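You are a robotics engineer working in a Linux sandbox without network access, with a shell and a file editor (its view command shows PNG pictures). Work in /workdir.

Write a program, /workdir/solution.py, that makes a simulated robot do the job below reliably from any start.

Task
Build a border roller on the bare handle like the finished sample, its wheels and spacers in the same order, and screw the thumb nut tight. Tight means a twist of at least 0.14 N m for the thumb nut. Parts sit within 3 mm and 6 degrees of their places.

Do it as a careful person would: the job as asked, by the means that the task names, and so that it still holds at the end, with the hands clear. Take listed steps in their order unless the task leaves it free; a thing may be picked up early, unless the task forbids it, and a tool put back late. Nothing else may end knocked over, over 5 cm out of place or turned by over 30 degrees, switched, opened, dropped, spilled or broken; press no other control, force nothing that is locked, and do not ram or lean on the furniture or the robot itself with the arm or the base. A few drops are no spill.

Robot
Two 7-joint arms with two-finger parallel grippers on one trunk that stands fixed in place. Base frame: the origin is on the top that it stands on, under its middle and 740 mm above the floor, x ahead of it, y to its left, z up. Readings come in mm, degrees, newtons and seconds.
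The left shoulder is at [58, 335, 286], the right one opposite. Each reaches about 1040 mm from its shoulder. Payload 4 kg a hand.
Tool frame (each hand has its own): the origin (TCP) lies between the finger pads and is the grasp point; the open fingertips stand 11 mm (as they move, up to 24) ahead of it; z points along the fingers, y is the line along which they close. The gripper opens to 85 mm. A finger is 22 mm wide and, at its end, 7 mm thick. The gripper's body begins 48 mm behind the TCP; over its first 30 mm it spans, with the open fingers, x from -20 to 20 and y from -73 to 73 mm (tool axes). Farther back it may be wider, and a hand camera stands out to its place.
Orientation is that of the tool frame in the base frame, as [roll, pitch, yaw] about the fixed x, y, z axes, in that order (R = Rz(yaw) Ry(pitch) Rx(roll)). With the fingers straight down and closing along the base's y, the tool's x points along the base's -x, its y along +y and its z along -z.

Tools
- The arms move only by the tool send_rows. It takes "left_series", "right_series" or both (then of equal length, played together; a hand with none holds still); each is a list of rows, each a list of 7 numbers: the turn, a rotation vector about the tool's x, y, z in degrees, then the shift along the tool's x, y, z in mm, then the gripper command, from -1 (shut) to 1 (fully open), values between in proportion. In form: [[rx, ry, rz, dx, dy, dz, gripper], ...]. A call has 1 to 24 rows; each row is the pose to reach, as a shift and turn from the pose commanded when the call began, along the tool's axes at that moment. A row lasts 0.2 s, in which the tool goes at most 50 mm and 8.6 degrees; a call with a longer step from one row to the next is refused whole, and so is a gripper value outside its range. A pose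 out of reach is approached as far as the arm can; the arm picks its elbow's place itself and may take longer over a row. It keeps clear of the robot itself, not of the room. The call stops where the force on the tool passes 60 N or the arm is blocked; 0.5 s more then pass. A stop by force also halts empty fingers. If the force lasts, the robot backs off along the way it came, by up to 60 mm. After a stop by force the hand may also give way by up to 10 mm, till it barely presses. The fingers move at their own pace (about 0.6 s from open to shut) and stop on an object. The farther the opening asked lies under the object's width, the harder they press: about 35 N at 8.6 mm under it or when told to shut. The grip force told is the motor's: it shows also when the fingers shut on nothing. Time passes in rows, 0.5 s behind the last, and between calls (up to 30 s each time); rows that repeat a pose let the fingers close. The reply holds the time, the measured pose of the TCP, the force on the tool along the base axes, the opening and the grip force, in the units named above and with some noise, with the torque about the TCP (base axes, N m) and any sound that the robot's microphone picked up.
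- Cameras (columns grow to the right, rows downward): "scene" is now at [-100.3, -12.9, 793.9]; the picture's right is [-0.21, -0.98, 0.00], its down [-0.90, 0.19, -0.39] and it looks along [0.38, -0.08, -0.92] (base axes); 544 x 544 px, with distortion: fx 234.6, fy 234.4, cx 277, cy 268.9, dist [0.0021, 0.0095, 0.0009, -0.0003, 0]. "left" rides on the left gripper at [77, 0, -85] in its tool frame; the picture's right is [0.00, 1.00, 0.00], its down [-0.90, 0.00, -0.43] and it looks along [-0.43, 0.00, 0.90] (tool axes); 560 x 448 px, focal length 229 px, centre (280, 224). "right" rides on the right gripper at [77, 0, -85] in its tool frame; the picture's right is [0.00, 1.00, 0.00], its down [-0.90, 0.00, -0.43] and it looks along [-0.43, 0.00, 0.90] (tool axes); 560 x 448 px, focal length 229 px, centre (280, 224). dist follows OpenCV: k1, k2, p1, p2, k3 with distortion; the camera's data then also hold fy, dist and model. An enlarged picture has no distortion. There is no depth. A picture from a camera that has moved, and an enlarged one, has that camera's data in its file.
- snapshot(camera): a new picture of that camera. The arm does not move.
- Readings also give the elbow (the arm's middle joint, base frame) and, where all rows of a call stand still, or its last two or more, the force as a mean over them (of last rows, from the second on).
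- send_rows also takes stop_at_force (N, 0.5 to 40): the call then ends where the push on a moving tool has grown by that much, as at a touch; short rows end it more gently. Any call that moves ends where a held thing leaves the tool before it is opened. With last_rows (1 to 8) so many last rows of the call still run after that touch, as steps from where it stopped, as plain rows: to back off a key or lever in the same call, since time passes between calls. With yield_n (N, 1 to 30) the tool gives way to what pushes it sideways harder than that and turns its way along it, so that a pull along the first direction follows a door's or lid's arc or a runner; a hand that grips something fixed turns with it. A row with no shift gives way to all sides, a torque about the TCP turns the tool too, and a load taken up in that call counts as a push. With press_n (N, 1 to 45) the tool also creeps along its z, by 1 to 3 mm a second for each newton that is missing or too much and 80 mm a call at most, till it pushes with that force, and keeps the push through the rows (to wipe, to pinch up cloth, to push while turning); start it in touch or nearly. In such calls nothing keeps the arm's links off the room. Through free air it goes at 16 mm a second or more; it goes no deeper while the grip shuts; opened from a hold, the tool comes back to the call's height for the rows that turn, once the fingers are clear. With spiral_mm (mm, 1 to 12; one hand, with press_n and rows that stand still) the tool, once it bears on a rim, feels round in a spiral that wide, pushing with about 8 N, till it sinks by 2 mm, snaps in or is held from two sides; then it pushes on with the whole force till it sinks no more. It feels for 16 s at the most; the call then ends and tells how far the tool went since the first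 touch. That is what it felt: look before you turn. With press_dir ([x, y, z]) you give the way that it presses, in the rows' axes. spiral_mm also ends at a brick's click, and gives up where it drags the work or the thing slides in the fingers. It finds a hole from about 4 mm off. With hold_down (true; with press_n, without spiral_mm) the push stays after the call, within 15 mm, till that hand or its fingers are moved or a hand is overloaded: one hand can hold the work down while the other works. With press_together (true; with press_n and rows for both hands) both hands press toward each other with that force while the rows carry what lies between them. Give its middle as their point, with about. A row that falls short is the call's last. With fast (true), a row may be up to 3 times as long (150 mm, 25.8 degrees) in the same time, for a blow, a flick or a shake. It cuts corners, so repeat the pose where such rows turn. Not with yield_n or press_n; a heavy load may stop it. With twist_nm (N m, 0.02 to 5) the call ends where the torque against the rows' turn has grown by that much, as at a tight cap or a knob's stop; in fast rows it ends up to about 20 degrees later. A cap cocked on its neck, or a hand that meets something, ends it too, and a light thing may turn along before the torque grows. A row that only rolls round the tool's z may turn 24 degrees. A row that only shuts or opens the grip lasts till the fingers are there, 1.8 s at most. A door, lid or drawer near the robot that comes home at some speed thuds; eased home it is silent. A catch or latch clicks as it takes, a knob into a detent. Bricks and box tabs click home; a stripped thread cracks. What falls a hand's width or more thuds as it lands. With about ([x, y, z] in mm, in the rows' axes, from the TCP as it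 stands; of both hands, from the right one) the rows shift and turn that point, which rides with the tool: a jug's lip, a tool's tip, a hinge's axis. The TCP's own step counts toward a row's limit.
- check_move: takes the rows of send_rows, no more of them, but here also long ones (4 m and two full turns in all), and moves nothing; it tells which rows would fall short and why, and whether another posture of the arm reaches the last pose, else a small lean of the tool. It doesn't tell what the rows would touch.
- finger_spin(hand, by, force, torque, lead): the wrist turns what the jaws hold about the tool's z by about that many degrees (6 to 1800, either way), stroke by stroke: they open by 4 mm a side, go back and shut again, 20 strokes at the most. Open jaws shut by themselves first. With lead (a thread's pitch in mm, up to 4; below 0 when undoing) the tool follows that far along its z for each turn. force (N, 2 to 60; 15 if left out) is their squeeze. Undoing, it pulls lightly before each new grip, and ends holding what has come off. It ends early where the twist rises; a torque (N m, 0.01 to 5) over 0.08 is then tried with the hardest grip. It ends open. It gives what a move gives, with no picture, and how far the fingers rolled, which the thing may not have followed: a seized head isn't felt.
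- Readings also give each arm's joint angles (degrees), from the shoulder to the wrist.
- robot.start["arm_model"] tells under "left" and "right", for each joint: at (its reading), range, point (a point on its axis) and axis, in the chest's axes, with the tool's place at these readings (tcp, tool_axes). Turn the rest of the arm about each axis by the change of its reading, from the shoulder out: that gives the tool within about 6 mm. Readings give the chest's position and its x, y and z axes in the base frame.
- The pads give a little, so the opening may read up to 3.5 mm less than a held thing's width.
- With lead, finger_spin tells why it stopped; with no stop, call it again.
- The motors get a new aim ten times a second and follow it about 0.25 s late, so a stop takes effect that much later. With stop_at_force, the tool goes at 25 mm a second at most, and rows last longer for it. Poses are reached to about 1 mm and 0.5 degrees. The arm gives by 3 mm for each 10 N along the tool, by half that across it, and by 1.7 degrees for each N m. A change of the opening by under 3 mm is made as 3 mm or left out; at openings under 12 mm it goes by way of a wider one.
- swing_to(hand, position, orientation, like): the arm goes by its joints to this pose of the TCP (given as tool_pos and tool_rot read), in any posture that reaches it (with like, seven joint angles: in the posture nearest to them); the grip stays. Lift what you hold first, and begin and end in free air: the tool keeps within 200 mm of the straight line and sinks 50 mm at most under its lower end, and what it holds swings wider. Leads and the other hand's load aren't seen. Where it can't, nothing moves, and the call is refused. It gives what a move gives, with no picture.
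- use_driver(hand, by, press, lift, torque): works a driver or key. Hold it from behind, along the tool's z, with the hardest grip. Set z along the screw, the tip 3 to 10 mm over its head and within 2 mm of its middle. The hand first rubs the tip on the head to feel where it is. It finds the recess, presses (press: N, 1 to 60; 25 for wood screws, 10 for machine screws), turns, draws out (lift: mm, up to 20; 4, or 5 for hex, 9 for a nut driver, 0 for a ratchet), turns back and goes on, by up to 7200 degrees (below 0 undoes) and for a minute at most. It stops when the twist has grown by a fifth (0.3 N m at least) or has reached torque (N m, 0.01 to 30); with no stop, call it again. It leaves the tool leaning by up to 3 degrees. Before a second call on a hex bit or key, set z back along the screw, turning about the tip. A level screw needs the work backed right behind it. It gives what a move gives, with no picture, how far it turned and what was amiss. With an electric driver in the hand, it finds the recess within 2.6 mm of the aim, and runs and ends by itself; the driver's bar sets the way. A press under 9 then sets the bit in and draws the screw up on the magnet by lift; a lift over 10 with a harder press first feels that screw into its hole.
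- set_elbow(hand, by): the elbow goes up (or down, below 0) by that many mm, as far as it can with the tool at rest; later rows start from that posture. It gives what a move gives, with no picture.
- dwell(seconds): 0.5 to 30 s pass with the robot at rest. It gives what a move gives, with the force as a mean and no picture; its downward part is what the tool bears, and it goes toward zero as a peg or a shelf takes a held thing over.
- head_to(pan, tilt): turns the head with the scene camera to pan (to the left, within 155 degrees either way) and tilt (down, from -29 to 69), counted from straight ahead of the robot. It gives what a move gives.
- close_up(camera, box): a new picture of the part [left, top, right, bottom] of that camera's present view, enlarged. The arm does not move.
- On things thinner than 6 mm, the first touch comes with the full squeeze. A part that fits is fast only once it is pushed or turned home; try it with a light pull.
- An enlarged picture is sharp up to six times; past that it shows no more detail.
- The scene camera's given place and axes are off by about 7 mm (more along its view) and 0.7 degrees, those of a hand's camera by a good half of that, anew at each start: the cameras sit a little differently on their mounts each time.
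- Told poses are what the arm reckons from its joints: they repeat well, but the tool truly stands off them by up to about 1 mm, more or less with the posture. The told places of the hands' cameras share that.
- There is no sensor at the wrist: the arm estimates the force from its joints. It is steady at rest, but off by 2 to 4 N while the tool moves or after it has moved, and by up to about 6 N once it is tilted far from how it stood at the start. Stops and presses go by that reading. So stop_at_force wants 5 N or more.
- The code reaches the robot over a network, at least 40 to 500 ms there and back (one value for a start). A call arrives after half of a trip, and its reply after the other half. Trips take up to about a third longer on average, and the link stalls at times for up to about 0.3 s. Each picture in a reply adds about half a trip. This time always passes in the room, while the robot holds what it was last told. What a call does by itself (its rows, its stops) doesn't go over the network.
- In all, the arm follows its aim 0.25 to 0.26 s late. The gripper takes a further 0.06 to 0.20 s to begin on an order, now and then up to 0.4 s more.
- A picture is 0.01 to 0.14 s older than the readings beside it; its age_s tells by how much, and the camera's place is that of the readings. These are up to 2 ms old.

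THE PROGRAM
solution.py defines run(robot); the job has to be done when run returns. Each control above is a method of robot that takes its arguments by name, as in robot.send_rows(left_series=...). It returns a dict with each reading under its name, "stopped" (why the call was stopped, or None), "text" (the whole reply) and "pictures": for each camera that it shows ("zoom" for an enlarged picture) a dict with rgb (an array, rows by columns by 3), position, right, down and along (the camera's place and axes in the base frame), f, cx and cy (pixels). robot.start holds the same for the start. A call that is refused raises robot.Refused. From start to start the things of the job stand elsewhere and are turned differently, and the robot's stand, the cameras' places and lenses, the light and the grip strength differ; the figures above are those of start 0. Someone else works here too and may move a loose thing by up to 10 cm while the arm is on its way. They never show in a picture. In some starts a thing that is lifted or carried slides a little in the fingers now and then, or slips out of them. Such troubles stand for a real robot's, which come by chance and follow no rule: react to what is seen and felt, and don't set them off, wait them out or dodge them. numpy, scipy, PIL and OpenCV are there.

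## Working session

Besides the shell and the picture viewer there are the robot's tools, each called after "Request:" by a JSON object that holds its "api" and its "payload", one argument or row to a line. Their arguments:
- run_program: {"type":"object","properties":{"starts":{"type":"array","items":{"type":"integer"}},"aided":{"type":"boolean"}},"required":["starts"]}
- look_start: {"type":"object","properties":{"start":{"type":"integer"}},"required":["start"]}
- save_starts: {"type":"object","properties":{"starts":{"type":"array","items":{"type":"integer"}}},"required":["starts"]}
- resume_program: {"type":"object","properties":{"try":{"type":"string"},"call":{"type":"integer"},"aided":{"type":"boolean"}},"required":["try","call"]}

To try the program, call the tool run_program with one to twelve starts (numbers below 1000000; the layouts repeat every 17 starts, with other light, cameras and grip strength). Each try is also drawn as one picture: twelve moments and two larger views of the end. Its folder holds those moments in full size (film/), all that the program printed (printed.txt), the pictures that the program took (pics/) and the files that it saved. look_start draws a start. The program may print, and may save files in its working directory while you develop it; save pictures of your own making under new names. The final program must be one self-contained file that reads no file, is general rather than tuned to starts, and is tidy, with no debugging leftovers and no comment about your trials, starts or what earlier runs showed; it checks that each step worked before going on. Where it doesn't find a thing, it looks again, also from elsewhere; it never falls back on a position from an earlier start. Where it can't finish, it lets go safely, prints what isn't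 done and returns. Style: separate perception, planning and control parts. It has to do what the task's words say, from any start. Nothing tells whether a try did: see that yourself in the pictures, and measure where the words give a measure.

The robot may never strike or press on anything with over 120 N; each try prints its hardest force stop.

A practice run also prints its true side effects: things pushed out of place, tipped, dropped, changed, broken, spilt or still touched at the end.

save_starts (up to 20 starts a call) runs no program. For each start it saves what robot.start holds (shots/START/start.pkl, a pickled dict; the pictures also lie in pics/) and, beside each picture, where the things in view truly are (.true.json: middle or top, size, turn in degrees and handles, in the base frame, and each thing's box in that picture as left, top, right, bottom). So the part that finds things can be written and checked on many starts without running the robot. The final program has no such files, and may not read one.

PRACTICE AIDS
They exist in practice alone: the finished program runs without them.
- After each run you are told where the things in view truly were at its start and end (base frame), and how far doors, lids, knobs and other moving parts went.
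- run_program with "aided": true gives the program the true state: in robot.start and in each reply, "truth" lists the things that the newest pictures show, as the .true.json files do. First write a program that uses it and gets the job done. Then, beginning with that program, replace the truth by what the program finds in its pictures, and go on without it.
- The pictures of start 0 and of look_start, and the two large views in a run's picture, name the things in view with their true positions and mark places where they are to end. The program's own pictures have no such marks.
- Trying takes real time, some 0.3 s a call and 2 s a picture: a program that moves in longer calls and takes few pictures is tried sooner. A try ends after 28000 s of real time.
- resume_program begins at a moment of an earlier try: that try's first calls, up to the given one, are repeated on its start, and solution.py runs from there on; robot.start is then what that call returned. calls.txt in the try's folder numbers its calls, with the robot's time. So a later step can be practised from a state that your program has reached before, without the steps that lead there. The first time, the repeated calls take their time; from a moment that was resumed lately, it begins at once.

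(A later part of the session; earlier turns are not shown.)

```bash
cd /workdir && cat src/30_view.py src/33_sample.py src/35_calib.py
```

```text
# ----------------------------------------------------------------------------
# Perception: pictures and edge fitting
# ----------------------------------------------------------------------------

EDGE_BINS = 8


def directed_edges(image, faint=0.004, spread=2):
    """For each edge direction, how clearly such an edge lies near each pixel (0 to 1)."""
    image = cv2.GaussianBlur(image, (0, 0), 0.7)
    gx, gy = cv2.Scharr(image, -1, 1, 0) / 32, cv2.Scharr(image, -1, 0, 1) / 32
    xx, yy, xy = (gx * gx).sum(2), (gy * gy).sum(2), (gx * gy).sum(2)
    power, direction = np.hypot(xx - yy, 2 * xy), 0.5 * np.arctan2(2 * xy, xx - yy)
    ridge = (power / (cv2.dilate(power, np.ones((3, 3))) + 1e-9)) ** 2
    strength = ridge * power / (power + max(6 * float(np.median(power)), faint))
    maps = [strength * np.cos(direction - k * np.pi / EDGE_BINS) ** 8 for k in range(EDGE_BINS)]
    return np.stack([cv2.GaussianBlur(cv2.dilate(m, np.ones((spread, spread))), (0, 0), 0.8) for m in maps])


class View:
    """A picture with its camera; mount is the correction to the camera's told pose."""

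    def __init__(self, picture, mount=Pose()):
        axes = np.stack([picture['right'], picture['down'], picture['along']], 1)
        self.told = Pose(picture['position'], Rotation.from_matrix(axes).as_matrix())
        self.camera = self.told @ mount
        self.f = float(picture['f'])
        self.centre = np.array([picture['cx'], picture['cy']], float) - 0.5
        self.image = np.asarray(picture['rgb'], np.float32)
        self.size = np.array(self.image.shape[1::-1])
        self.blockers = []    # (shape, pose) of what is known to stand in the way
        self.board = None     # the parts board's pose, once it is known
        self._smooth, self._edges = {}, {}

    def project(self, points):
        c = self.camera.to_local(points)
        return self.centre + self.f * c[..., :2] / np.maximum(c[..., 2:], 1.0)

    def point_at(self, pixel, height):
        """The point at this height that a pixel shows."""
        ray = self.camera.R @ np.append((pixel - self.centre) / self.f, 1)
        return self.camera.p + ray * (height - self.camera.p[2]) / min(ray[2], -0.01)

    def scale(self, point):
        """Pixels for a millimetre at this point."""
        return self.f / max(self.camera.to_local(point)[2], 1.0)

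    def contains(self, pixels, margin=2):
        return ((pixels > margin) & (pixels < self.size - 1 - margin)).all(-1)

    def smooth(self, sigma):
        sigma = round(max(sigma, 0.6), 1)
        if sigma not in self._smooth:
            self._smooth[sigma] = cv2.GaussianBlur(np.sqrt(self.image + 12), (0, 0), sigma)
        return self._smooth[sigma]

    def edge_maps(self, zoom):
        if zoom not in self._edges:
            small = cv2.resize(self.smooth(0.6), None, fx=zoom, fy=zoom, interpolation=cv2.INTER_AREA)
            self._edges[zoom] = directed_edges(small)
        return self._edges[zoom]

    def from_above(self, centre, reach, cell=1.0):
        """The level plane round a point as it would look from far above, at cell mm a pixel."""
        size, distance = int(2 * reach / cell), 1e5
        above = View({'position': centre + distance * UP, 'right': (1, 0, 0), 'down': (0, -1, 0), 'along': -UP,
                      'f': distance / cell, 'cx': size / 2, 'cy': size / 2, 'rgb': np.zeros((size, size, 3))})
        y, x = (np.mgrid[:size, :size] - above.centre[0]) * cell
        pixels = self.project(centre + np.stack([x, -y, 0 * x], -1)).astype(np.float32)
        image = cv2.GaussianBlur(self.image, (0, 0), 0.4 * cell * self.scale(centre))
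        above.image = cv2.remap(image, pixels, None, cv2.INTER_LINEAR, borderMode=cv2.BORDER_REPLICATE)
        return above

    def colours(self, points):
        """The picture's colours at these points, as far as it shows them."""
        u = self.project(points)
        u = np.round(u[self.contains(u) & ~self.blocked(points)]).astype(int)
        return self.image[u[:, 1], u[:, 0]]

    def blocked(self, points):
        hidden = np.zeros(len(points), bool)
        for shape, pose in self.blockers:
            hidden |= shape.hides(pose.to_local(points), pose.to_local(self.camera.p))
        return hidden

    def outline(self, shape, pose, stride=1):
        """A shape's visible edge points (its frame), with their tangents and weights."""
        points, tangents, weights = shape.edges(pose.to_local(self.camera.p), stride)
        seen = ~self.blocked(pose.to_world(points))
        return points[seen], tangents[seen], weights[seen]

    def normals(self, world, tangents):
        u = self.project(world)
        t = unit(self.project(world + 0.05 * tangents) - u + 1e-9)
        return u, np.stack([-t[:, 1], t[:, 0]], 1)


def match(view, shape, guesses, reach, cell=0.5, keep=3, stride=2):
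    """Slides each guessed pose up to reach (mm) across the picture; the best (score, pose)."""
    scale = view.scale(guesses[0].p)
    zoom = min(1.0, 2 ** (round(2 * np.log2(1 / (cell * scale))) / 2))
    n = int(np.ceil(reach * scale * zoom))
    maps = np.pad(view.edge_maps(zoom), ((0, 0), (2 * n + 1,) * 2, (2 * n + 1,) * 2), constant_values=0.15)
    windows = sliding_window_view(maps, (2 * n + 1, 2 * n + 1), axis=(1, 2))
    found = []
    for pose in guesses:
        points, tangents, weights = view.outline(shape, pose, stride)
        if len(points) < 6:
            continue
        u, normals = view.normals(pose.to_world(points), tangents @ pose.R.T)
        u = np.clip(np.round((u + 0.5) * zoom).astype(int) + n + 1, 0, np.array(windows.shape[2:0:-1]) - 1)
        bins = np.round(np.arctan2(normals[:, 1], normals[:, 0]) * EDGE_BINS / np.pi).astype(int) % EDGE_BINS
        total = np.einsum('i,ijk->jk', weights.astype(np.float32), windows[bins, u[:, 1], u[:, 0]])
        y, x = np.unravel_index(np.argmax(total), total.shape)
        middle = pose.to_world(weights @ points / weights.sum())
        moved = view.point_at(view.project(middle) + (np.array([x, y]) - n) / zoom, middle[2])
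        found.append((float(total[y, x] / weights.sum()), pose.shifted(moved - middle)))
    return sorted(found, key=lambda item: -item[0])[:keep]


def nearest_edges(view, pixels, normals, window, scale):
    """For each point, the offset (mm) along its normal to the best edge, and that edge's clearness."""
    blur = max(0.6, 0.2 * window * scale)
    step = max(0.5, blur / 2)
    count = int(np.ceil((2.5 * window * scale + 1) / step)) + 2
    offsets = np.arange(-count, count + 1) * step
    spread = max(1.0, 0.25 * scale)
    along = np.stack([normals[:, 1], -normals[:, 0]], 1)[:, None] * spread
    grid = pixels[:, None] + offsets[None, :, None] * normals[:, None]
    strips = [cv2.remap(view.smooth(blur), (grid + k * along).astype(np.float32), None, cv2.INTER_LINEAR,
                        borderMode=cv2.BORDER_REPLICATE) for k in (-1.5, -0.5, 0.5, 1.5)]
    profile = sum(strips) / 4
    slope = np.linalg.norm(profile[:, 2:] - profile[:, :-2], axis=2) / (2 * step)
    askew = np.linalg.norm(strips[3] - strips[0], axis=2)[:, 2:-2] / (3 * spread)
    before, here, after = slope[:, :-2], slope[:, 1:-1], slope[:, 2:]
    peak = (here >= before) & (here > after)
    place = offsets[2:-2] + step * 0.5 * (before - after) / np.minimum(before - 2 * here + after, -1e-6)
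    place = np.where(peak, place, 0) / scale
    clear = peak * here ** 2 / (here ** 2 + 4 * askew ** 2 + (0.14 / blur) ** 2)
    pick = np.argmax(clear * here ** 0.25 * np.exp(-0.5 * (place / window) ** 2), 1)
    rows = np.arange(len(pick))
    return place[rows, pick], clear[rows, pick]


def edge_pulls(view, outline, pose, window):
    """How a view's edges pull at a pose: the normal equations, and the weight that agrees and that is in view."""
    points, tangents, weights = outline
    world = pose.to_world(points)
    pixels, normals = view.normals(world, tangents @ pose.R.T)
    inside = view.contains(pixels)
    if inside.sum() < 8:
        return np.zeros((6, 6)), np.zeros(6), 0.0, 0.0
    world, pixels, normals, weights = world[inside], pixels[inside], normals[inside], weights[inside]
    scale = view.scale(world.mean(0))
    window = max(window, 1.6 / scale)
    offset, clear = nearest_edges(view, pixels, normals, window, scale)
    agree = weights * clear * np.exp(-0.5 * (offset / (0.7 * window)) ** 2)
    c = view.camera.to_local(world)
    pull = np.column_stack([normals, -(normals * c[:, :2]).sum(1) / c[:, 2]]) @ view.camera.R.T
    J = np.hstack([pull, np.cross(world - pose.p, pull)])
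    w = agree * 0.15 / window ** 2
    return (J.T * w) @ J, J.T @ (w * offset), agree.sum(), weights.sum()


def refine(views, shape, pose, windows=(1.2, 0.8, 0.4, 0.2), slack=(5.0, 5.0, 10.0), prior=None):
    """Fits a pose to the pictures' edges. Returns the share of edges that agree, and the pose.

    slack tells how far the prior pose may be off: sideways, in height (mm) and in tilt (degrees).
    """
    prior = prior or pose
    stiffness = 1 / np.array([slack[0], slack[0], slack[1], *np.radians([slack[2], slack[2], 20])]) ** 2
    score = 0.0
    for window in windows:
        outlines = [view.outline(shape, pose) for view in views]
        whole = max(outline[2].sum() for outline in outlines)
        for _ in range(3):
            A, b, agreeing, shown = map(sum, zip(*[edge_pulls(*pair, pose, window) for pair in zip(views, outlines)]))
            score = float(agreeing / max(shown, 0.7 * whole, 1.0))
            away = np.append(prior.p - pose.p, np.cross(pose.axis, prior.axis))
            step = np.linalg.solve(A + np.diag(stiffness), b + stiffness * away)
            pose = Pose(pose.p + step[:3], Rotation.from_rotvec(step[3:]).as_matrix() @ pose.R)
    return score, pose


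def best_fit(view, shape, guesses, reach, cell=0.5, keep=3, **options):
    """The best (score, pose) that the guesses lead to."""
    fits = [refine([view], shape, pose, **options) for _, pose in match(view, shape, guesses, reach, cell, keep)]
    return max(fits, key=lambda fit: fit[0], default=(0.0, guesses[0]))


def wheel_colour(views, pose):
    """The colour of a stacked wheel between the dark stamps on its side, or None."""
    colours = []
    for view in views:
        facing = bearing(pose.to_local(view.camera.p))
        points = [26 * heading(facing + a) + z * UP for a in range(-50, 51, 3) for z in np.linspace(2, 12, 8)]
        colours += list(view.colours(pose.to_world(points)))
    if len(colours) < 50:
        return None
    vivid = sorted(colours, key=np.ptp)[-len(colours) // 3:]
    return np.median(vivid, 0)


def read_stack(views, pose):
    """The wheels and spacers on the roller at this pose, from the bottom up; None if that is not clear."""
    fits = []
    for kinds in set(itertools.permutations([WHEEL] * 3 + [SPACER] * 2)):
        layers = list(zip(kinds, seats((CORE, *kinds))[1:]))
        outside = Shape(
            rims=[(z + h, kind.width / 2 - 0.4, 0, 1.0) for kind, z in layers for h in (0.4, kind.height - 0.4)],
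            solids=[(z, z + kind.height, kind.width / 2 - 0.6, 0, -1, 0) for kind, z in layers])
        fits.append((refine(views, outside, pose, windows=(1.2, 0.8), slack=(0.3, 0.3, 0.1))[0], layers))
    fits.sort(key=lambda fit: -fit[0])
    log('stack', [(round(s, 2), ''.join(k.name[0] for k, _ in l)) for s, l in fits[:3]])  # DBG
    stack = [Thing(kind, pose.along(z), colour=wheel_colour(views, pose.along(z)) if kind is WHEEL else None)
             for kind, z in fits[0][1]]
    clear = fits[0][0] > fits[1][0] + 0.03 and all(thing.colour is not None for thing in stack if thing.kind is WHEEL)
    return stack if clear else None


def solve_mount(sightings, height):
    """The camera's offset from its told pose, from sightings of one point at a known height.

    A sighting is (told camera pose, the point in the camera's frame).
    Returns the offset, the point, and the largest disagreement left, in mm.
    """
    def unpack(x):
        return Pose(x[:3], Rotation.from_rotvec(x[3:6], degrees=True).as_matrix())

    def misses(x):
        for told, seen in sightings:
            miss = (told @ unpack(x)).to_local(x[6:]) - seen
            depth = miss @ unit(seen)
            yield miss - depth * unit(seen), depth * (150 / np.linalg.norm(seen)) ** 2

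    def residuals(x):
        rows = [np.append(side / 0.2, depth / 1.0) for side, depth in misses(x)]
        return np.hstack(rows + [x[:3] / 4.0, x[3:6] / 0.5, (x[8] - height) / 0.5])

    first = np.mean([told.to_world(seen) for told, seen in sightings], 0)
    x = least_squares(residuals, np.hstack([np.zeros(6), first]), loss='soft_l1', f_scale=2).x
    return unpack(x), x[6:], max(np.linalg.norm(side) for side, _ in misses(x))
```

```bash
cd /workdir && cat src/32_things.py
```

```text
# ----------------------------------------------------------------------------
# Perception: finding things
# ----------------------------------------------------------------------------

@dataclass(eq=False)
class Thing:
    kind: Kind
    pose: Pose
    score: float = 1.0
    colour: np.ndarray = None

    @property
    def middle(self):
        return self.pose.along(self.kind.height / 2).p

    @property
    def head_up(self):
        """Its pose if it stood the right way up in the same place."""
        return self.pose if self.pose.tilt < 90 else self.pose.overturned(self.kind.height)

    def facing(self, direction):
        """Its pose; for a ring, which is alike both ways up, the one with the top toward this direction."""
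        flip = self.kind in RINGS and self.pose.axis @ direction < 0
        return self.pose.overturned(self.kind.height) if flip else self.pose


def ring(z, radius, count=24):
    return np.array([radius * heading(a) + z * UP for a in np.linspace(0, 360, count, endpoint=False)])


def chroma(colour):
    return np.ptp(colour, axis=-1) / (np.max(colour, axis=-1) + 1.0)


def hue(colour):
    """In degrees from red."""
    r, g, b = np.moveaxis(colour, -1, 0)
    return np.degrees(np.arctan2(np.sqrt(3) * (g - b), 2 * r - g - b))


def face_colour(view, kind, pose):
    if kind.face is None:
        return None
    colours = view.colours(pose.to_world(ring(*kind.face)))
    return np.median(colours, 0) if len(colours) > 6 else None


def colour_suits(kind, colour):
    if colour is None:
        return kind.face is None
    if kind is WHEEL:
        return chroma(colour) > 0.2
    if kind in (NUT, SAMPLE):
        return chroma(colour) > 0.3 and abs(hue(colour) - 50) < 30
    if kind is SPACER:
        return colour.max() < 185 and np.ptp(colour) < 35
    return chroma(colour) < 0.4 and colour.max() > 50


def round_spots(view, height, radii, least=0.27, most=12):
    """Places on a level plane round which the picture shows a rim, the clearest first."""
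    above = view.from_above(view.point_at(view.size / 2, height), 260)
    maps = directed_edges(above.smooth(0.6), faint=0.025, spread=3)
    directions = [(heading(k * 90 / EDGE_BINS)[:2], maps[round(k / 2) % EDGE_BINS]) for k in range(4 * EDGE_BINS)]
    rims = [sum(np.roll(edges, np.round(-radius * outward).astype(int), (1, 0)) for outward, edges in directions)
            / len(directions) for radius in radii]
    clear = cv2.GaussianBlur(np.max(rims, 0), (0, 0), 1)
    peaks = np.argwhere((clear == cv2.dilate(clear, np.ones((21, 21)))) & (clear > least))
    spots = [above.point_at(peak[::-1], height) for peak in sorted(peaks, key=lambda peak: -clear[tuple(peak)])]
    return [spot for spot in spots if view.contains(view.project(spot), 12 * view.scale(spot))][:most]


def floors(board, kind, point):
    """The heights on which a thing could lie flat at this point."""
    if board is None:
        return [0.0, BOARD_TOP]
    inside = (BOARD_HALF - np.abs(board.to_local(point)[:2])).min()
    return [0.0] * bool(inside < 0) + [BOARD_TOP] * bool(inside > (-70 if kind.has_grip else -8))


def settled(view, kind, score, pose):
    """The same fit lying flat on the board or the table, if the picture agrees with that."""
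    head_up = Thing(kind, pose).head_up
    if pose.lying or head_up.p[2] > 2.5 * BOARD_TOP:
        return score, pose
    height = kind.rim[0]
    rim, level = view.project(head_up.along(height).p), head_up.upright().R
    flats = [Pose(view.point_at(rim, floor + height), level).along(-height)
             for floor in floors(view.board, kind, pose.p)]
    fits = [refine([view], kind.shape, flat if head_up is pose else flat.overturned(kind.height), slack=(5, 0.1, 0.1))
            for flat in flats]
    flat_score, flat = max(fits, key=lambda fit: fit[0])
    doubt = 0.03 + 0.3 / view.scale(pose.p) ** 2
    return max(score, flat_score), flat if flat_score > score - doubt else pose


def rough_fits(view, kind, guesses, reach, keep):
    halves = (0, kind.period / 2) if kind.period > 1 else (0,)
    return match(view, kind.shape, [pose.spun(a) for pose in guesses for a in halves], reach, cell=1.0, keep=keep)


def fine_fit(view, kind, pose):
    """The best (score, pose) near a pose, however the thing is turned about its axis."""
    return best_fit(view, kind.shape, [pose.spun(a) for a in np.arange(0, kind.period, 6)], 2.0, keep=1)


def confirm(view, kind, rough):
    """The thing that the rough fits lead to, if it holds up; else None."""
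    fits = [fine_fit(view, kind, pose) for score, pose in rough if score > max(0.75 * rough[0][0], 0.25)]
    if not fits:
        return None
    score, pose = settled(view, kind, *max(fits, key=lambda fit: fit[0] - abs(wrap(fit[1].tilt, 180)) / 600))
    if kind is NUT:    # only the faint edges of its boss tell which way round it is
        twin = settled(view, kind, *fine_fit(view, kind, pose.overturned(NUT.height + BOSS)))
        score, pose = max((score, pose), twin, key=lambda fit: fit[0] + fit[1].tilt / 3600)
    pose = Thing(kind, pose).facing(view.camera.p - pose.p)
    colour, least = face_colour(view, kind, pose), kind.least_fit - 0.12 * pose.lying
    return Thing(kind, pose, score, colour) if score > least and colour_suits(kind, colour) else None


def locate(view, kind, guesses, reach):
    """The thing of this kind that the picture shows within reach (mm) of a guessed pose, or None."""
    return confirm(view, kind, rough_fits(view, kind, guesses, reach, keep=8))


def resting_guesses(kind, centre):
    """Poses in which a thing could rest with the middle of its rim at this point: flat, or on an edge."""
    tilts = (4,) if kind.has_grip else (7, 14) if kind is CORE else (15, 30)
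    attitudes = [np.eye(3)] + [turn(heading(a), tilt) for tilt in tilts for a in range(0, 360, 45)]
    return [Pose(centre, R).along(-kind.rim[0]) for R in attitudes]


def locate_again(view, thing, reach):
    """A known thing as the picture shows it now, or None."""
    kind, pose = thing.kind, thing.pose
    if pose.lying:
        pose = thing.facing(view.camera.p - thing.middle)
        guesses = [pose.turned(turn(UP, a), thing.middle) for a in range(-21, 22, 3)]
    else:
        guesses = [pose, *resting_guesses(kind, thing.head_up.along(kind.rim[0]).p)]
    seen = locate(view, kind, guesses, reach)
    return gripped([view], seen) if kind.has_grip else seen


def brownness(view, points):
    u = view.project(points)
    inside = view.contains(u)
    u = np.round(np.where(inside[..., None], u, 0)).astype(int)
    colours = view.image[u[..., 1], u[..., 0]]
    return inside * np.where((abs(hue(colours) - 14) < 14) & (chroma(colours) > 0.25), 1.0, -1.0)


def gripped(views, thing):
    """A roller with its x turned along its brown grip; None if there is no such grip."""
    if thing is None:
        return None
    low, high = GRIP_BOX
    points = np.array(list(itertools.product(np.linspace(low[0] + 3, high[0] - 3, 16),
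                                             np.linspace(low[1] + 3, high[1] - 3, 9), (4, high[2] - 3))))
    world = np.array([thing.pose.spun(a).to_world(points) for a in range(360)])
    share = sum(brownness(view, world).mean(1) for view in views)
    if share.max() < 0.2:
        return None
    offsets = np.arange(-12, 13)
    weights = np.maximum(share[(share.argmax() + offsets) % 360] - 0.6 * share.max(), 0)
    return Thing(thing.kind, thing.pose.spun(share.argmax() + weights @ offsets / weights.sum()), thing.score)


def find_board(view):
    """The parts board in a picture from the head, with its x pointing to the left, or None."""
    ahead = np.array([350.0, 0.0, BOARD_TOP])
    above = view.from_above(ahead, 600, cell=2.5)
    guesses = [Pose(ahead - BOARD_TOP * UP).spun(a) for a in np.arange(0, 180, 1.5)]
    score, pose = best_fit(above, BOARD, guesses, 220, cell=5, windows=(8, 4), slack=(20, 0.1, 0.1))
    return pose if score > 0.35 else None


def covers(view, thing, spot):
    """Whether a known thing accounts for what the picture shows at this spot."""
    discs = [(thing.pose.along(z).p, radius) for z0, z1, radius in thing.kind.drums for z in np.linspace(z0, z1, 6)]
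    pixel = view.project(spot)
    return any(np.linalg.norm(view.point_at(pixel, centre[2]) - centre) < radius + 3 for centre, radius in discs)


def best_of(things):
    return max(filter(None, things), key=lambda thing: thing.score - thing.kind.least_fit, default=None)


def find_roller(views, kind, known=()):
    """The handle or the sample, apart from the known things; or None."""
    found = []
    for view in views:
        for spot in round_spots(view, BOARD_TOP - 2 + kind.rim[0], (kind.rim[1],), least=0.3, most=4):
            if not any(covers(view, thing, spot) for thing in known):
                found.append(gripped(views, locate(view, kind, resting_guesses(kind, spot), 5)))
    return best_of(found)


def identify(view, spot, floor):
    """The part whose rim the picture shows at this spot, or None."""
    rough = {}
    for kind in PARTS:
        centre = view.point_at(view.project(spot), floor + kind.rim[0])
        rough[kind] = rough_fits(view, kind, resting_guesses(kind, centre), 5, keep=4)
    scores = {kind: fits[0][0] for kind, fits in rough.items() if fits}
    least = max([0.33] + [0.7 * score for score in scores.values()])
    return best_of(confirm(view, kind, rough[kind]) for kind, score in scores.items() if score > least)


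def find_parts(views, known, floor=BOARD_TOP - 3):
    """The parts that rest at about this height in the pictures, apart from the known things."""
    found = []
    for view in views:
        for spot in round_spots(view, floor + 10, (14, 16, 18, 21, 24, 26)):
            if not any(covers(view, thing, spot) for thing in known + found):
                found += filter(None, [identify(view, spot, floor)])
    return found


def find_lying(view, kind, known):
    """A part of this kind on its side, well inside the picture and apart from the known things; or None."""
    shape, middle = SIDE_VIEWS[kind], min(kind.height / 2, 20)

    def in_question(pose):
        centre = pose.along(middle).p
        edge_on = abs(unit(view.camera.p - centre) @ pose.axis) < 0.13    # any two lines would pass for a ring
        return (view.contains(view.project(centre), kind.rim[1] * view.scale(centre))
                and not (edge_on and kind in RINGS)
                and not any(covers(view, thing, centre) for thing in known))

    pixels = itertools.product(*[np.linspace(0, size, 9)[1::2] for size in view.size])
    spots = [view.point_at(np.array(pixel), kind.rim[1] + 3) for pixel in pixels]
    reach = 0.7 * np.linalg.norm(spots[5] - spots[9])
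    attitudes = [on_its_side(kind, yaw) for yaw in range(0, 360, 6)]
    guesses = [[Pose(spot, R).along(-middle) for R in attitudes] for spot in spots]
    rough = [fit for poses in guesses for fit in match(view, shape, poses, reach, cell=2.0, keep=1, stride=3)
             if in_question(fit[1])]
    fits = [best_fit(view, shape, [pose.turned(turn(UP, a), pose.along(middle).p).spun(b)
                                   for a in range(-9, 10, 3) for b in (0, 20, 40)], 6, cell=0.7)
            for _, pose in sorted(rough, key=lambda fit: -fit[0])[:5]]
    found = [confirm(view, kind, [fit]) for fit in fits if fit[0] > 0.66]
    return best_of(thing for thing in found if thing and in_question(thing.pose))


def locate_spindle(view, pose, fitted, extra=None):
    """The pose of the axle's foot, turned like the core; or None. An extra part may be over the fitted ones."""
    tops = [roller(fitted, above=60 if fitted else -1)]
    if extra:
        seat = seats([*fitted, extra])[-1]
        gaps = (0, CORE_TOP - seat) if extra in KEYED else range(7) if extra is NUT else (0,)
        tops += [roller([*fitted, extra], above=60, gap=gap) for gap in gaps]
    fits = [best_fit(view, top.shape, [pose.spun(a) for a in np.arange(0, top.period, 5)], 10, slack=(5, 0.2, 0.5))
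            for top in tops]
    score, seen = max(fits, key=lambda fit: fit[0])
    log('spindle', [round(f[0], 2) for f in fits], seen.along(85).p, round(seen.tilt, 2), round(wrap(seen.yaw, 60), 1))  # DBG
    return seen.along(85).upright().along(-85) if score > 0.32 else None


def locate_on_axle(view, kind, axle, seat):
    """A part on the axle: on its seat (a height), higher up, or hanging askew on the core's top; or None."""
    guesses = [axle.along(z).spun(a) for z in np.arange(seat, AXLE_TIP, 1.5) for a in np.arange(0, kind.period, 10)]
    score, pose = best_fit(view, kind.shape, guesses, 0.8, keep=4, slack=(0.4, 3, 2))
    colour = face_colour(view, kind, pose)
    if score > kind.least_fit and colour_suits(kind, colour):
        return Thing(kind, pose, score, colour)
    if kind not in KEYED:
        return None
    askew = [Pose(axle.along(CORE_TOP + rise).p, turn(heading(a), tilt)).along(-kind.height / 2).spun(spin)
             for rise in (1, 5) for tilt in (10, 20, 30) for a in range(0, 360, 30) for spin in range(0, 60, 15)]
    part = confirm(view, kind, match(view, kind.shape, askew, 7, cell=0.7, keep=6))
    return part if part and axle.to_local(part.middle)[2] > CORE_TOP - kind.height else None


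def locate_held(view, kind, pose):
    """The true pose of a part that should be at about this pose between the fingers: (score, pose)."""
    pivot = pose.along(kind.height - 5).p
    guesses = [pose.turned(turn(view.camera.R[:, 0], a), pivot).along(-z)
               for a in range(-28, 29, 4) for z in range(-6, 13, 3)]
    likely = [pose] + [guess for _, guess in match(view, kind.shape, guesses, 8, cell=0.7, keep=5)]
    return max((fine_fit(view, kind, guess) for guess in likely), key=lambda fit: fit[0])
```

```bash
cd /workdir && sed -n 1,290p src/60_job.py
```

```text
# ----------------------------------------------------------------------------
# The job
# ----------------------------------------------------------------------------

HOLDER_REST = Pose((380, -470, 300), tool_facing(-UP, -60))
BUILDER_REST = Pose((380, 400, 300), tool_facing(-UP, 60))
TWISTS = (0.3, 0.23, 0.18)     # N m; a lesser one serves if the fingers slip first
PITCH = 1.0
SEAT_TOLERANCE = 2.5
ATTEMPTS = 8
SETBACKS = (Trouble, ValueError, cv2.error)    # a fit may also break down on a poor picture


class Crowded(Trouble):
    """A hand has no room to work."""


def same_part(thing, wanted):
    if thing.kind is not wanted.kind:
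        return False
    return thing.kind is not WHEEL or abs(wrap(hue(thing.colour) - hue(wanted.colour))) < 35


class Job:
    """The left hand builds; the right hand holds the handle while the nut is tightened."""

    def __init__(self, robot):
        self.rig = Rig(robot)
        self.hand, self.holder = self.rig.left, self.rig.right
        self.board = self.sample = self.handle = None
        self.loose = []     # the parts that lie about
        self.fitted = []    # the kinds of those on the axle, from the bottom up
        self.to_fit = []    # the parts that are still to go on, in their order
        self.key = 0.0      # how the core is turned
        self.cramped = False    # whether the handle's place has proved too tight
        self.chosen = []    # the tool pose that was chosen last, if any
        self.doubted = []   # those that have led to trouble in the present step

    def things(self, but=None):
        return [thing for thing in (self.sample, self.handle, *self.loose) if thing and thing is not but]

    def loose_part(self, wanted):
        return best_of(thing for thing in self.loose if same_part(thing, wanted))

    # Looking round

    def look(self, point, half):
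        view = self.hand.look(point, half)
        view.board = self.board
        return view

    def find_board(self):
        for pan, tilt in ((0, 62), (15, 55), (-15, 55)):
            self.board = find_board(self.rig.look_ahead(pan, tilt))
            if self.board:
                return
            self.hand.travel(BUILDER_REST)
        raise Trouble('the parts board is not in sight')

    def overviews(self, shift=0.0, inward=30.0):
        views = []
        self.hand.opening = FULL_OPENING
        for u in np.linspace(300, -320, 5):
            middle = self.board.to_world([u + shift, inward, 10])
            self.hand.travel(aiming(middle, (20, 0, 290), tool_facing(-UP, self.board.yaw)))
            self.rig.tag = 'survey'  # DBG
            views.append(self.look(middle, 145))
        return views

    def calibrate(self):
        """Learns how the camera sits on the hand, by looking at the sample's nut from all round."""
        top = self.sample.pose.along(SAMPLE.height).p
        sightings, miss = [], np.inf
        for yaw, offset in ((90, (40, 80, 190)), (0, (15, 0, 45)), (90, (15, 0, 45)), (180, (15, 0, 45)),
                            (270, (15, 0, 45)), (225, (-20, -80, 150))):
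            self.hand.travel(aiming(top, offset, tool_facing(-UP, yaw)))
            self.rig.tag = 'calib'  # DBG
            view = self.look(top - 8 * UP, 38)
            seen = locate(view, SAMPLE, [Pose(top).along(-SAMPLE.height)], 20)
            if seen:
                sightings.append((view.told, view.camera.to_local(seen.pose.along(SAMPLE.height).p)))
                self.hand.mount, top, miss = solve_mount(sightings, BOARD_TOP + SAMPLE.height)
        log('mount', len(sightings), self.hand.mount.p, Rotation.from_matrix(self.hand.mount.R).as_rotvec(degrees=True), top, miss)  # DBG
        if len(sightings) < 5 or miss > 1.0:
            self.hand.mount = Pose()
            raise Trouble('the views of the sample do not agree')
        self.sample.pose = Pose(top, self.sample.pose.upright().R).along(-SAMPLE.height)

    def read_sample(self):
        middle = self.sample.pose.along(45).p
        views = []
        for aside in (0, 50, -50):
            yaw = bearing(middle - self.board.p) + aside
            self.hand.travel(aiming(middle, (-40, 0, 150), tool_facing(heading(yaw) * 0.6 - UP, yaw)))
            self.rig.tag = 'order'  # DBG
            views.append(self.look(middle, 60))
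            stack = read_stack(views, self.sample.pose)
            if stack:
                return stack
        raise Trouble('the order of the sample cannot be made out')

    def study(self):
        """Finds the board, the sample and the loose things, and reads the order of the parts."""
        self.holder.travel(HOLDER_REST)
        self.find_board()
        views = self.overviews()
        self.sample = find_roller(views, SAMPLE) or find_roller(self.overviews(shift=75), SAMPLE)
        if self.sample is None:
            raise Trouble('the sample is not in sight')
        self.calibrate()
        stack = self.read_sample()
        for view in views:
            view.camera = view.told @ self.hand.mount
        self.board = refine(views, BOARD, self.board, windows=(12, 6, 3, 1.5), slack=(30, 0.1, 0.1))[1]
        log('board', self.board.p, self.board.yaw)  # DBG
        for view in views:
            view.board = self.board
        self.to_fit = [Thing(CORE, None), *stack, Thing(COLLAR, None), Thing(NUT, None)]
        self.take_stock(views)

    def find_handle(self, views):
        """The handle with the fitted parts, and perhaps with the next one; or None."""
        stacks = [self.fitted] + [[*self.fitted, part.kind] for part in self.to_fit[:1]]
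        found = best_of(find_roller(views, roller(stack), [self.sample]) for stack in stacks)
        if found or not self.handle:
            return found
        return best_of(locate_again(view, self.handle, 12) for view in views    # a part may hide its foot
                       if view.contains(view.project(self.handle.pose.p)))

    def take_stock(self, views):
        self.handle = self.find_handle(views)
        self.loose = []
        self.loose = find_parts(views, self.things())
        wanted = self.to_fit[0]
        if wanted.kind in SIDE_VIEWS and not self.loose_part(wanted):
            self.loose += filter(None, [best_of(find_lying(view, wanted.kind, self.things()) for view in views)])
        if not self.loose_part(wanted):    # it may rest on something
            self.loose += find_parts(views, self.things(), floor=BOARD_TOP + GRIP_BOX[1][2])
        log('stock', *[f'\n   {t.kind.name} {t.score:.2f} {t.middle.round(1)} t{t.pose.tilt:.0f} y{t.pose.yaw:.0f} {t.colour}' for t in self.things()])  # DBG

    def search(self, found, what):
        """Looks over the table, from one place after another, till found() gives something."""
        for shift, inward in ((0, 30), (75, 30), (-40, 90)):
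            if found():
                break
            self.take_stock(self.overviews(shift, inward))
        if not found():
            raise Trouble(f'the {what} is nowhere in sight')
        return found()

    def look_again(self, thing, reach):
        """Brings a thing's pose up to date; returns by how much it has changed."""
        kind = thing.kind
        self.rig.tag = 'again ' + kind.name  # DBG
        if kind.has_grip:
            view = self.look(thing.pose.to_world([35, 0, 35]), 80 + reach)
        else:
            view = self.look(thing.middle, max(kind.rim[1], kind.height / 2) + 6 + reach)
        seen = locate_again(view, thing, reach)
        log('again', kind.name, seen and (round(seen.score, 2), seen.pose.p, round(seen.pose.tilt, 1), round(seen.pose.yaw, 1)))  # DBG
        if seen is None or not (kind.has_grip or same_part(seen, thing)):
            raise Trouble(f'the {kind.name} is not where it was')
        change = np.linalg.norm(seen.middle - thing.middle) + angle_between(seen.pose.axis, thing.pose.axis) / 2
        thing.pose = seen.pose
        return change

    # Taking and putting

    def best(self, options, hand, width, but=None, reserved=Obstacles()):
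        option = choose(wary(options, self.doubted), hand, width, ground(self.board), bulk(self.things(but)),
                        hand.surroundings + reserved)
        if option is None:
            raise Crowded(f'the {hand.name} hand has no room to work')
        log('option', round(option.cost, 1), option.pose.p, 'lean', round(180 - option.pose.tilt), 'yaw', round(wrap(option.pose.yaw + 180 - 135) + 135), 'open', option.opening)  # DBG
        self.chosen = [option.pose]
        return option

    def best_grasp(self, thing):
        options = in_sight(grasps(thing, ground(self.board)), self.hand.eye, thing, bulk(self.things(but=thing)))
        return self.best(options, self.hand, thing.kind.width)

    def go_and_see(self, thing):
        """Takes a nearer look at a thing: on the way to a grasp, or from above if no grasp is clear yet."""
        hand = self.hand
        try:
            way = self.best_grasp(thing)
        except Crowded:
            way = self.best(lookouts(thing), hand, FULL_OPENING)
        hand.opening = FULL_OPENING
        hand.travel(lifted(way.entry, hand.spheres, CROSSING_HEIGHT), then=[way.entry, way.pose])
        self.look_again(thing, 20)

    def approach(self, thing):
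        """Brings the open hand to just short of a thing that it has looked at there; returns the grasp."""
        hand = self.hand
        self.go_and_see(thing)
        if thing.kind.has_grip:
            grasp = self.best_grasp(thing)
            hand.opening = grasp.opening
            hand.travel(grasp.entry, then=[grasp.pose])
            return grasp
        for _ in range(3):
            grasp = self.best_grasp(thing)
            hand.opening = grasp.opening
            if hand.miss(grasp.entry) > 8:
                hand.travel(grasp.entry, then=[grasp.pose], height=CROSSING_HEIGHT - 10)
            before = thing.pose
            if self.look_again(thing, 10) < 4:
                grasp.pose = followed(grasp.pose, before, thing)
                return grasp
        raise Trouble(f'the {thing.kind.name} does not keep still')

    def close_on(self, hand, grasp, kind):
        """Takes the open fingers to a grasp, feeling their way, and shuts them."""
        hand.go(grasp.pose.along(-22))
        hand.move(grasp.pose, step=5, stop_at_force=TOUCH)
        if hand.miss(grasp.pose) > 3.0:
            raise Trouble(f'the fingers met something on the way to the {kind.name}')
        hand.grip(0)
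        if not -4 < hand.width - kind.width < 4:
            hand.grip(grasp.opening)
            raise Trouble(f'the fingers missed the {kind.name}')

    def pick(self, thing):
        hand = self.hand
        self.close_on(hand, self.approach(thing), thing.kind)
        hand.load = Thing(thing.kind, hand.pose.inverse() @ thing.facing(-hand.pose.axis), colour=thing.colour)
        if thing in self.loose:
            self.loose.remove(thing)
        hand.go(hand.aim.shifted(12 * UP), hand.aim.shifted(32 * UP))

    def look_in_hand(self):
        hand, load = self.hand, self.hand.load
        expected = hand.pose @ load.pose
        self.rig.tag = 'held ' + load.kind.name  # DBG
        view = self.look(expected.along(load.kind.height / 2).p, max(load.kind.rim[1], load.kind.height / 2) + 10)
        view.blockers = hand.fingers(load.kind.width)
        hand.check_load()
        score, pose = locate_held(view, load.kind, expected)
        log('held', round(score, 2), (hand.pose.inverse() @ pose).p, (hand.pose.inverse() @ pose).axis * 57.3, 'was', load.pose.p, load.pose.axis * 57.3)  # DBG
        if score < 0.52:
            raise Trouble(f'the {load.kind.name} cannot be made out between the fingers')
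        load.pose = hand.pose.inverse() @ pose

    def put_down(self, places):
        """Sets the load down at the best of these (cost, pose) and lets go; returns it."""
        hand, load = self.hand, self.hand.load
        options = []
        for cost, pose in places:
            resting = pose @ load.pose.inverse()
            tool = released(resting, load.kind.width, ground(self.board), gap=0.2)
            drop = (tool.p - resting.p)[2]
            options.append(Option(cost + 2 * drop, tool, tool.shifted(25 * UP), load.kind.width + 16))
        choice = self.best(options, hand, load.kind.width, but=self.handle if load.kind.has_grip else None)
        hand.travel(choice.entry, then=[choice.pose])
        hand.move(choice.pose.shifted(-1.5 * UP), step=2, stop_at_force=TOUCH)
        hand.check_load()
        hand.let_go()
        hand.go(hand.aim.along(-25))
        return Thing(load.kind, choice.pose @ load.pose, colour=load.colour)

    def set_aside(self):
        """Stands the part in the hand on a free place on the board; returns it."""
        hand = self.hand
        places = part_places(self.board, hand.load, hand.pose.p, bulk(self.things()), hand.linkage.shoulder)
        self.loose.append(self.put_down(places))
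        return self.loose[-1]

    def places_for_handle(self, away=0.0):
        others = bulk(self.things(but=self.handle))
        return handle_places(self.board, self.handle, others, self.holder.linkage.shoulder, away)

    def settle_handle(self):
        """Sees to it that the handle lies where both hands have room to work on it."""
        self.search(lambda: self.handle, 'handle')
        lies_well = partial(handle_lies_well, self.board, shoulder=self.holder.linkage.shoulder)
        if self.cramped or not lies_well(self.handle.pose):
            places = self.places_for_handle(away=60 * self.cramped)
            self.cramped = False
            if not places:
                raise Trouble('there is no room for the handle')
            self.pick(self.handle)
            self.handle = self.put_down(places)
            self.hand.opening = FULL_OPENING
            self.hand.rise()
            self.look_again(self.handle, 20)
        if not lies_well(self.handle.pose):
            raise Trouble('the handle does not lie well')

    # Stacking
```

```bash
cd /workdir && sed -n 290,560p src/60_job.py
```

```text
    # Stacking

    def spindle(self, extra=None):
        """Brings the handle's place and the core's turn up to date; returns whether the axle's top was made out."""
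        hand = self.hand
        self.rig.tag = 'spindle'  # DBG
        view = self.look(self.axle().along(75 if self.fitted else 55).p, 30)
        if hand.load:
            view.blockers = [(hand.load.kind.shape, hand.pose @ hand.load.pose)]
        seen = locate_spindle(view, self.axle(), self.fitted, extra)
        if seen:
            self.key = seen.yaw
            self.handle.pose = Pose(seen.p, self.handle.pose.upright().R)
        return seen is not None

    def axle(self):
        """The pose of the axle's foot, turned like the core."""
        return Pose(self.handle.pose.p).spun(self.key)

    def seat(self, kind):
        """Where a part of this kind is to sit next."""
        return self.axle().along(seats([*self.fitted, kind])[-1])

    def way_on(self):
        """Tool poses that lead the load to its seat: beside the axle, where the camera sees both; over it; down."""
        hand, load = self.hand, self.hand.load
        kind = load.kind
        tools = [self.seat(kind).spun(a) @ load.pose.inverse() for a in range(0, 360, 60 if kind in KEYED else 20)]
        tools = [released(tool, kind.width, bulk([self.handle])) for tool in tools]
        options = [Option(0, tool, tool.shifted(40 * UP), kind.width + 16) for tool in tools]
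        choice = self.best(options, hand, kind.width, but=self.handle)
        above = lifted(choice.pose, hand.spheres, CROSSING_HEIGHT)
        return above.shifted(-48 * heading(above.yaw)), above, choice.pose

    def line_up(self):
        """Brings the load exactly over the axle; returns the tool's pose with the load on its seat."""
        hand, load = self.hand, self.hand.load
        kind = load.kind
        if not self.spindle():
            raise Trouble('the handle is not where it was')
        self.look_in_hand()
        if not holds_well(load):
            raise Trouble(f'the {kind.name} has shifted in the fingers')
        spin = (hand.pose @ load.pose).upright().yaw - self.key
        home = self.seat(kind).spun(spin - wrap(spin, 60) if kind in KEYED else spin) @ load.pose.inverse()
        to_tip = self.axle().p[2] + AXLE_TIP - self.seat(kind).p[2]
        hand.go(home.shifted((to_tip + 9) * UP), home.shifted((to_tip + 4) * UP))
        return home

    def slide_on(self):
        """Lowers the load over the axle and lets it go at its seat."""
        hand, kind = self.hand, self.hand.load.kind
        beside, above, down = self.way_on()
        hand.travel(beside, then=[above, down])
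        goal = released(self.line_up(), kind.width, bulk([self.handle]))
        for attempt in range(4):
            if attempt < 3:
                hand.move(goal, step=3, stop_at_force=TOUCH)
            else:
                hand.move(hand.aim.shifted(5 * UP))
                hand.move(hand.aim, press_n=8, spiral_mm=2, press_dir=(hand.aim.R.T @ -UP).tolist())
            hand.check_load()
            log('short', hand.pose.p[2] - goal.p[2])  # DBG
            if hand.pose.p[2] < goal.p[2] + (6.5 if attempt else 2):
                return hand.let_go()
        raise Trouble(f'the {kind.name} does not slide on')

    def start_nut(self):
        """Sets the nut on the axle's tip and turns it till the thread holds it."""
        hand = self.hand
        beside, above, down = self.way_on()
        hand.travel(above, then=[beside, down])
        self.hold_handle()
        for _ in range(3):
            hand.go(beside)
            home = self.line_up()
            hand.move(home, step=1, stop_at_force=5)
            hand.check_load()
            log('nut above home', hand.pose.p - home.p)  # DBG
            if hand.pose.p[2] - home.p[2] < AXLE_TIP - seats([NUT])[0] - 0.5:
                hand.spin(720, PITCH, TWISTS[-1])
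                return hand.unwind()
            hand.rise()
        raise Trouble('the nut misses the thread')

    def on_axle(self, wanted):
        """Looks down the axle; returns the wanted part if it is on there, else None."""
        hand, kind = self.hand, wanted.kind
        hand.rise()
        hand.opening = FULL_OPENING
        hand.travel(aiming(self.axle().along(AXLE_TIP).p, (0, 0, 45), tool_facing(-UP, hand.pose.yaw + 180)))
        in_place = self.spindle(extra=kind)
        self.handle.kind = roller(self.fitted)
        seat = self.seat(kind)
        self.rig.tag = 'seat'  # DBG
        view = self.look(seat.along(max(kind.height, 70 - seat.p[2])).p, 50)
        view.blockers = [(self.handle.kind.shape, self.axle())]
        part = locate_on_axle(view, kind, self.axle(), seats([*self.fitted, kind])[-1])
        log('seat', kind.name, part and (round(part.score, 2), part.pose.p - seat.p, round(part.pose.tilt, 1)))  # DBG
        if not (in_place or part):
            raise Trouble('the handle is not where it was')
        return part if part and same_part(part, wanted) else None

    def gap(self, part):
        """How far a part on the axle is from its seat."""
        return abs(part.pose.p[2] - self.seat(part.kind).p[2])

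    def push_home(self, part):
        """Presses a part that hangs on the axle down with the fingertips."""
        hand, opening = self.hand, 22 if part.kind in KEYED else 12
        hand.grip(opening)
        tool = aiming(self.seat(part.kind).along(part.kind.height).p, (0, 0, fingertip(opening)), hand.aim.R)
        hand.go(lifted(tool, hand.spheres, CROSSING_HEIGHT - 10))
        hand.move(tool.shifted(-2 * UP), step=3, stop_at_force=2 * TOUCH)

    def fetch(self, wanted):
        """Takes the wanted part into the hand, in a way that suits the axle."""
        part = self.search(lambda: self.handle and self.loose_part(wanted), wanted.kind.name)
        for _ in range(5):
            self.pick(part)
            if holds_well(self.hand.load):
                return
            self.look_in_hand()
            part = self.set_aside()
        raise Trouble(f'the {wanted.kind.name} cannot be taken squarely')

    def put_on(self, wanted):
        """Sees to it that a part is on the axle; returns it as it is seen there."""
        self.settle_handle()
        part = self.on_axle(wanted)
        if part is None:
            self.fetch(wanted)
            if wanted.kind is NUT:
                self.start_nut()
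            else:
                self.slide_on()
            part = self.on_axle(wanted)
        if part is None:
            raise Trouble(f'the {wanted.kind.name} is not on the axle')
        return part

    def fit(self, wanted):
        """Gets a part onto its seat."""
        part = self.put_on(wanted)
        if self.gap(part) > SEAT_TOLERANCE:
            self.push_home(part)
            part = self.put_on(wanted)
        if self.gap(part) > SEAT_TOLERANCE:
            self.pick(part)
            raise Trouble(f'the {part.kind.name} got caught on the axle')
        self.fitted.append(part.kind)
        self.handle.kind = roller(self.fitted)

    # Tightening

    def hold_handle(self):
        holder, handle = self.holder, self.handle
        if holder.opening == 0:
            return
        hold = self.best(holds(handle, ground(self.board)), holder, handle.kind.width, reserved=sweep(handle))
        holder.opening = hold.opening
        holder.travel(hold.entry, then=[hold.pose])
        self.close_on(holder, hold, handle.kind)

    def release_handle(self):
        holder = self.holder
        if holder.opening == 0:
            holder.grip(holder.width + 18)
        if holder.pose.p[2] < CROSSING_HEIGHT:
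            holder.move(holder.aim.along(-45))
        if holder.miss(HOLDER_REST) > 10:
            holder.travel(HOLDER_REST)

    def tighten(self, wanted):
        """Runs the nut down, and twists it till it stays put under a twist well over the one asked for."""
        hand = self.hand
        nut = self.put_on(wanted)
        self.hold_handle()
        twists = list(TWISTS)
        for _ in range(6):
            twist = twists.pop(0) if self.gap(nut) < SEAT_TOLERANCE else twists[0]
            grasp = min(grasps(Thing(NUT, nut.pose.upright()), Obstacles()),
                        key=lambda option: option.cost + hand.pose.angle_to(option.pose) / 120)
            hand.opening = grasp.opening
            hand.go(grasp.entry)
            self.close_on(hand, grasp, NUT)
            resisted = hand.spin(360 * (self.gap(nut) / PITCH + 1.5), PITCH, twist) and hand.spin(45, PITCH, twist)
            hand.unwind()
            nut = self.on_axle(wanted)
            if nut is None or not twists:
                break
            if resisted and self.gap(nut) < SEAT_TOLERANCE:
                return
        raise Trouble('the nut does not get tight')

    # The whole

    def get_rid_of_load(self):
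        hand = self.hand
        if hand.load.kind.has_grip:
            self.handle = self.put_down(self.places_for_handle())
        else:
            self.rig.tag = 'glance'  # DBG
            self.handle = self.find_handle([self.look(self.axle().p, 200)]) or self.handle
            self.set_aside()

    def free_hands(self):
        """Leaves both hands empty and over the things on the table."""
        hand = self.hand
        hand.rise()
        self.release_handle()
        if hand.has_load:
            self.get_rid_of_load()
        hand.load = None
        hand.rise()

    def persist(self, step, *arguments):
        """Carries out a step; after any trouble it frees the hands, looks round afresh and tries again."""
        self.chosen, self.doubted = [], []
        for attempt in range(ATTEMPTS):
            try:
                if attempt:
                    self.free_hands()
                if attempt and self.handle:
                    self.take_stock(self.overviews(shift=75 * (attempt % 3 == 0)))
                return step(*arguments)
            except SETBACKS as trouble:
                log('TROUBLE', trouble)  # DBG
                if attempt == ATTEMPTS - 1:
                    raise
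                print(f'Trying again: {trouble}.')
                self.cramped = isinstance(trouble, Crowded) and attempt > 0
                self.chosen, self.doubted = [], self.doubted + self.chosen

    def build(self):
        self.persist(self.study)
        while self.to_fit:
            self.persist(self.tighten if self.to_fit[0].kind is NUT else self.fit, self.to_fit[0])
            self.to_fit.pop(0)

    def withdraw(self):
        """Lets go safely and takes the hands clear of the work, as far as that can be done."""
        with suppress(*SETBACKS):
            self.free_hands()
        with suppress(*SETBACKS):
            if self.hand.has_load:
                self.hand.lower_and_let_go()
            self.hand.travel(BUILDER_REST)
        with suppress(*SETBACKS):
            self.release_handle()


def run(robot):
    job = Job(robot)
    try:
        job.build()
        print('The roller is built like the sample, and its thumb nut is tight.')
    except SETBACKS as trouble:
        parts = ', '.join(part.kind.name for part in job.to_fit) or 'all parts'
        print(f'Giving up: {trouble}. Not done: fitting {parts}; tightening the thumb nut.')
    finally:
        job.withdraw()
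```

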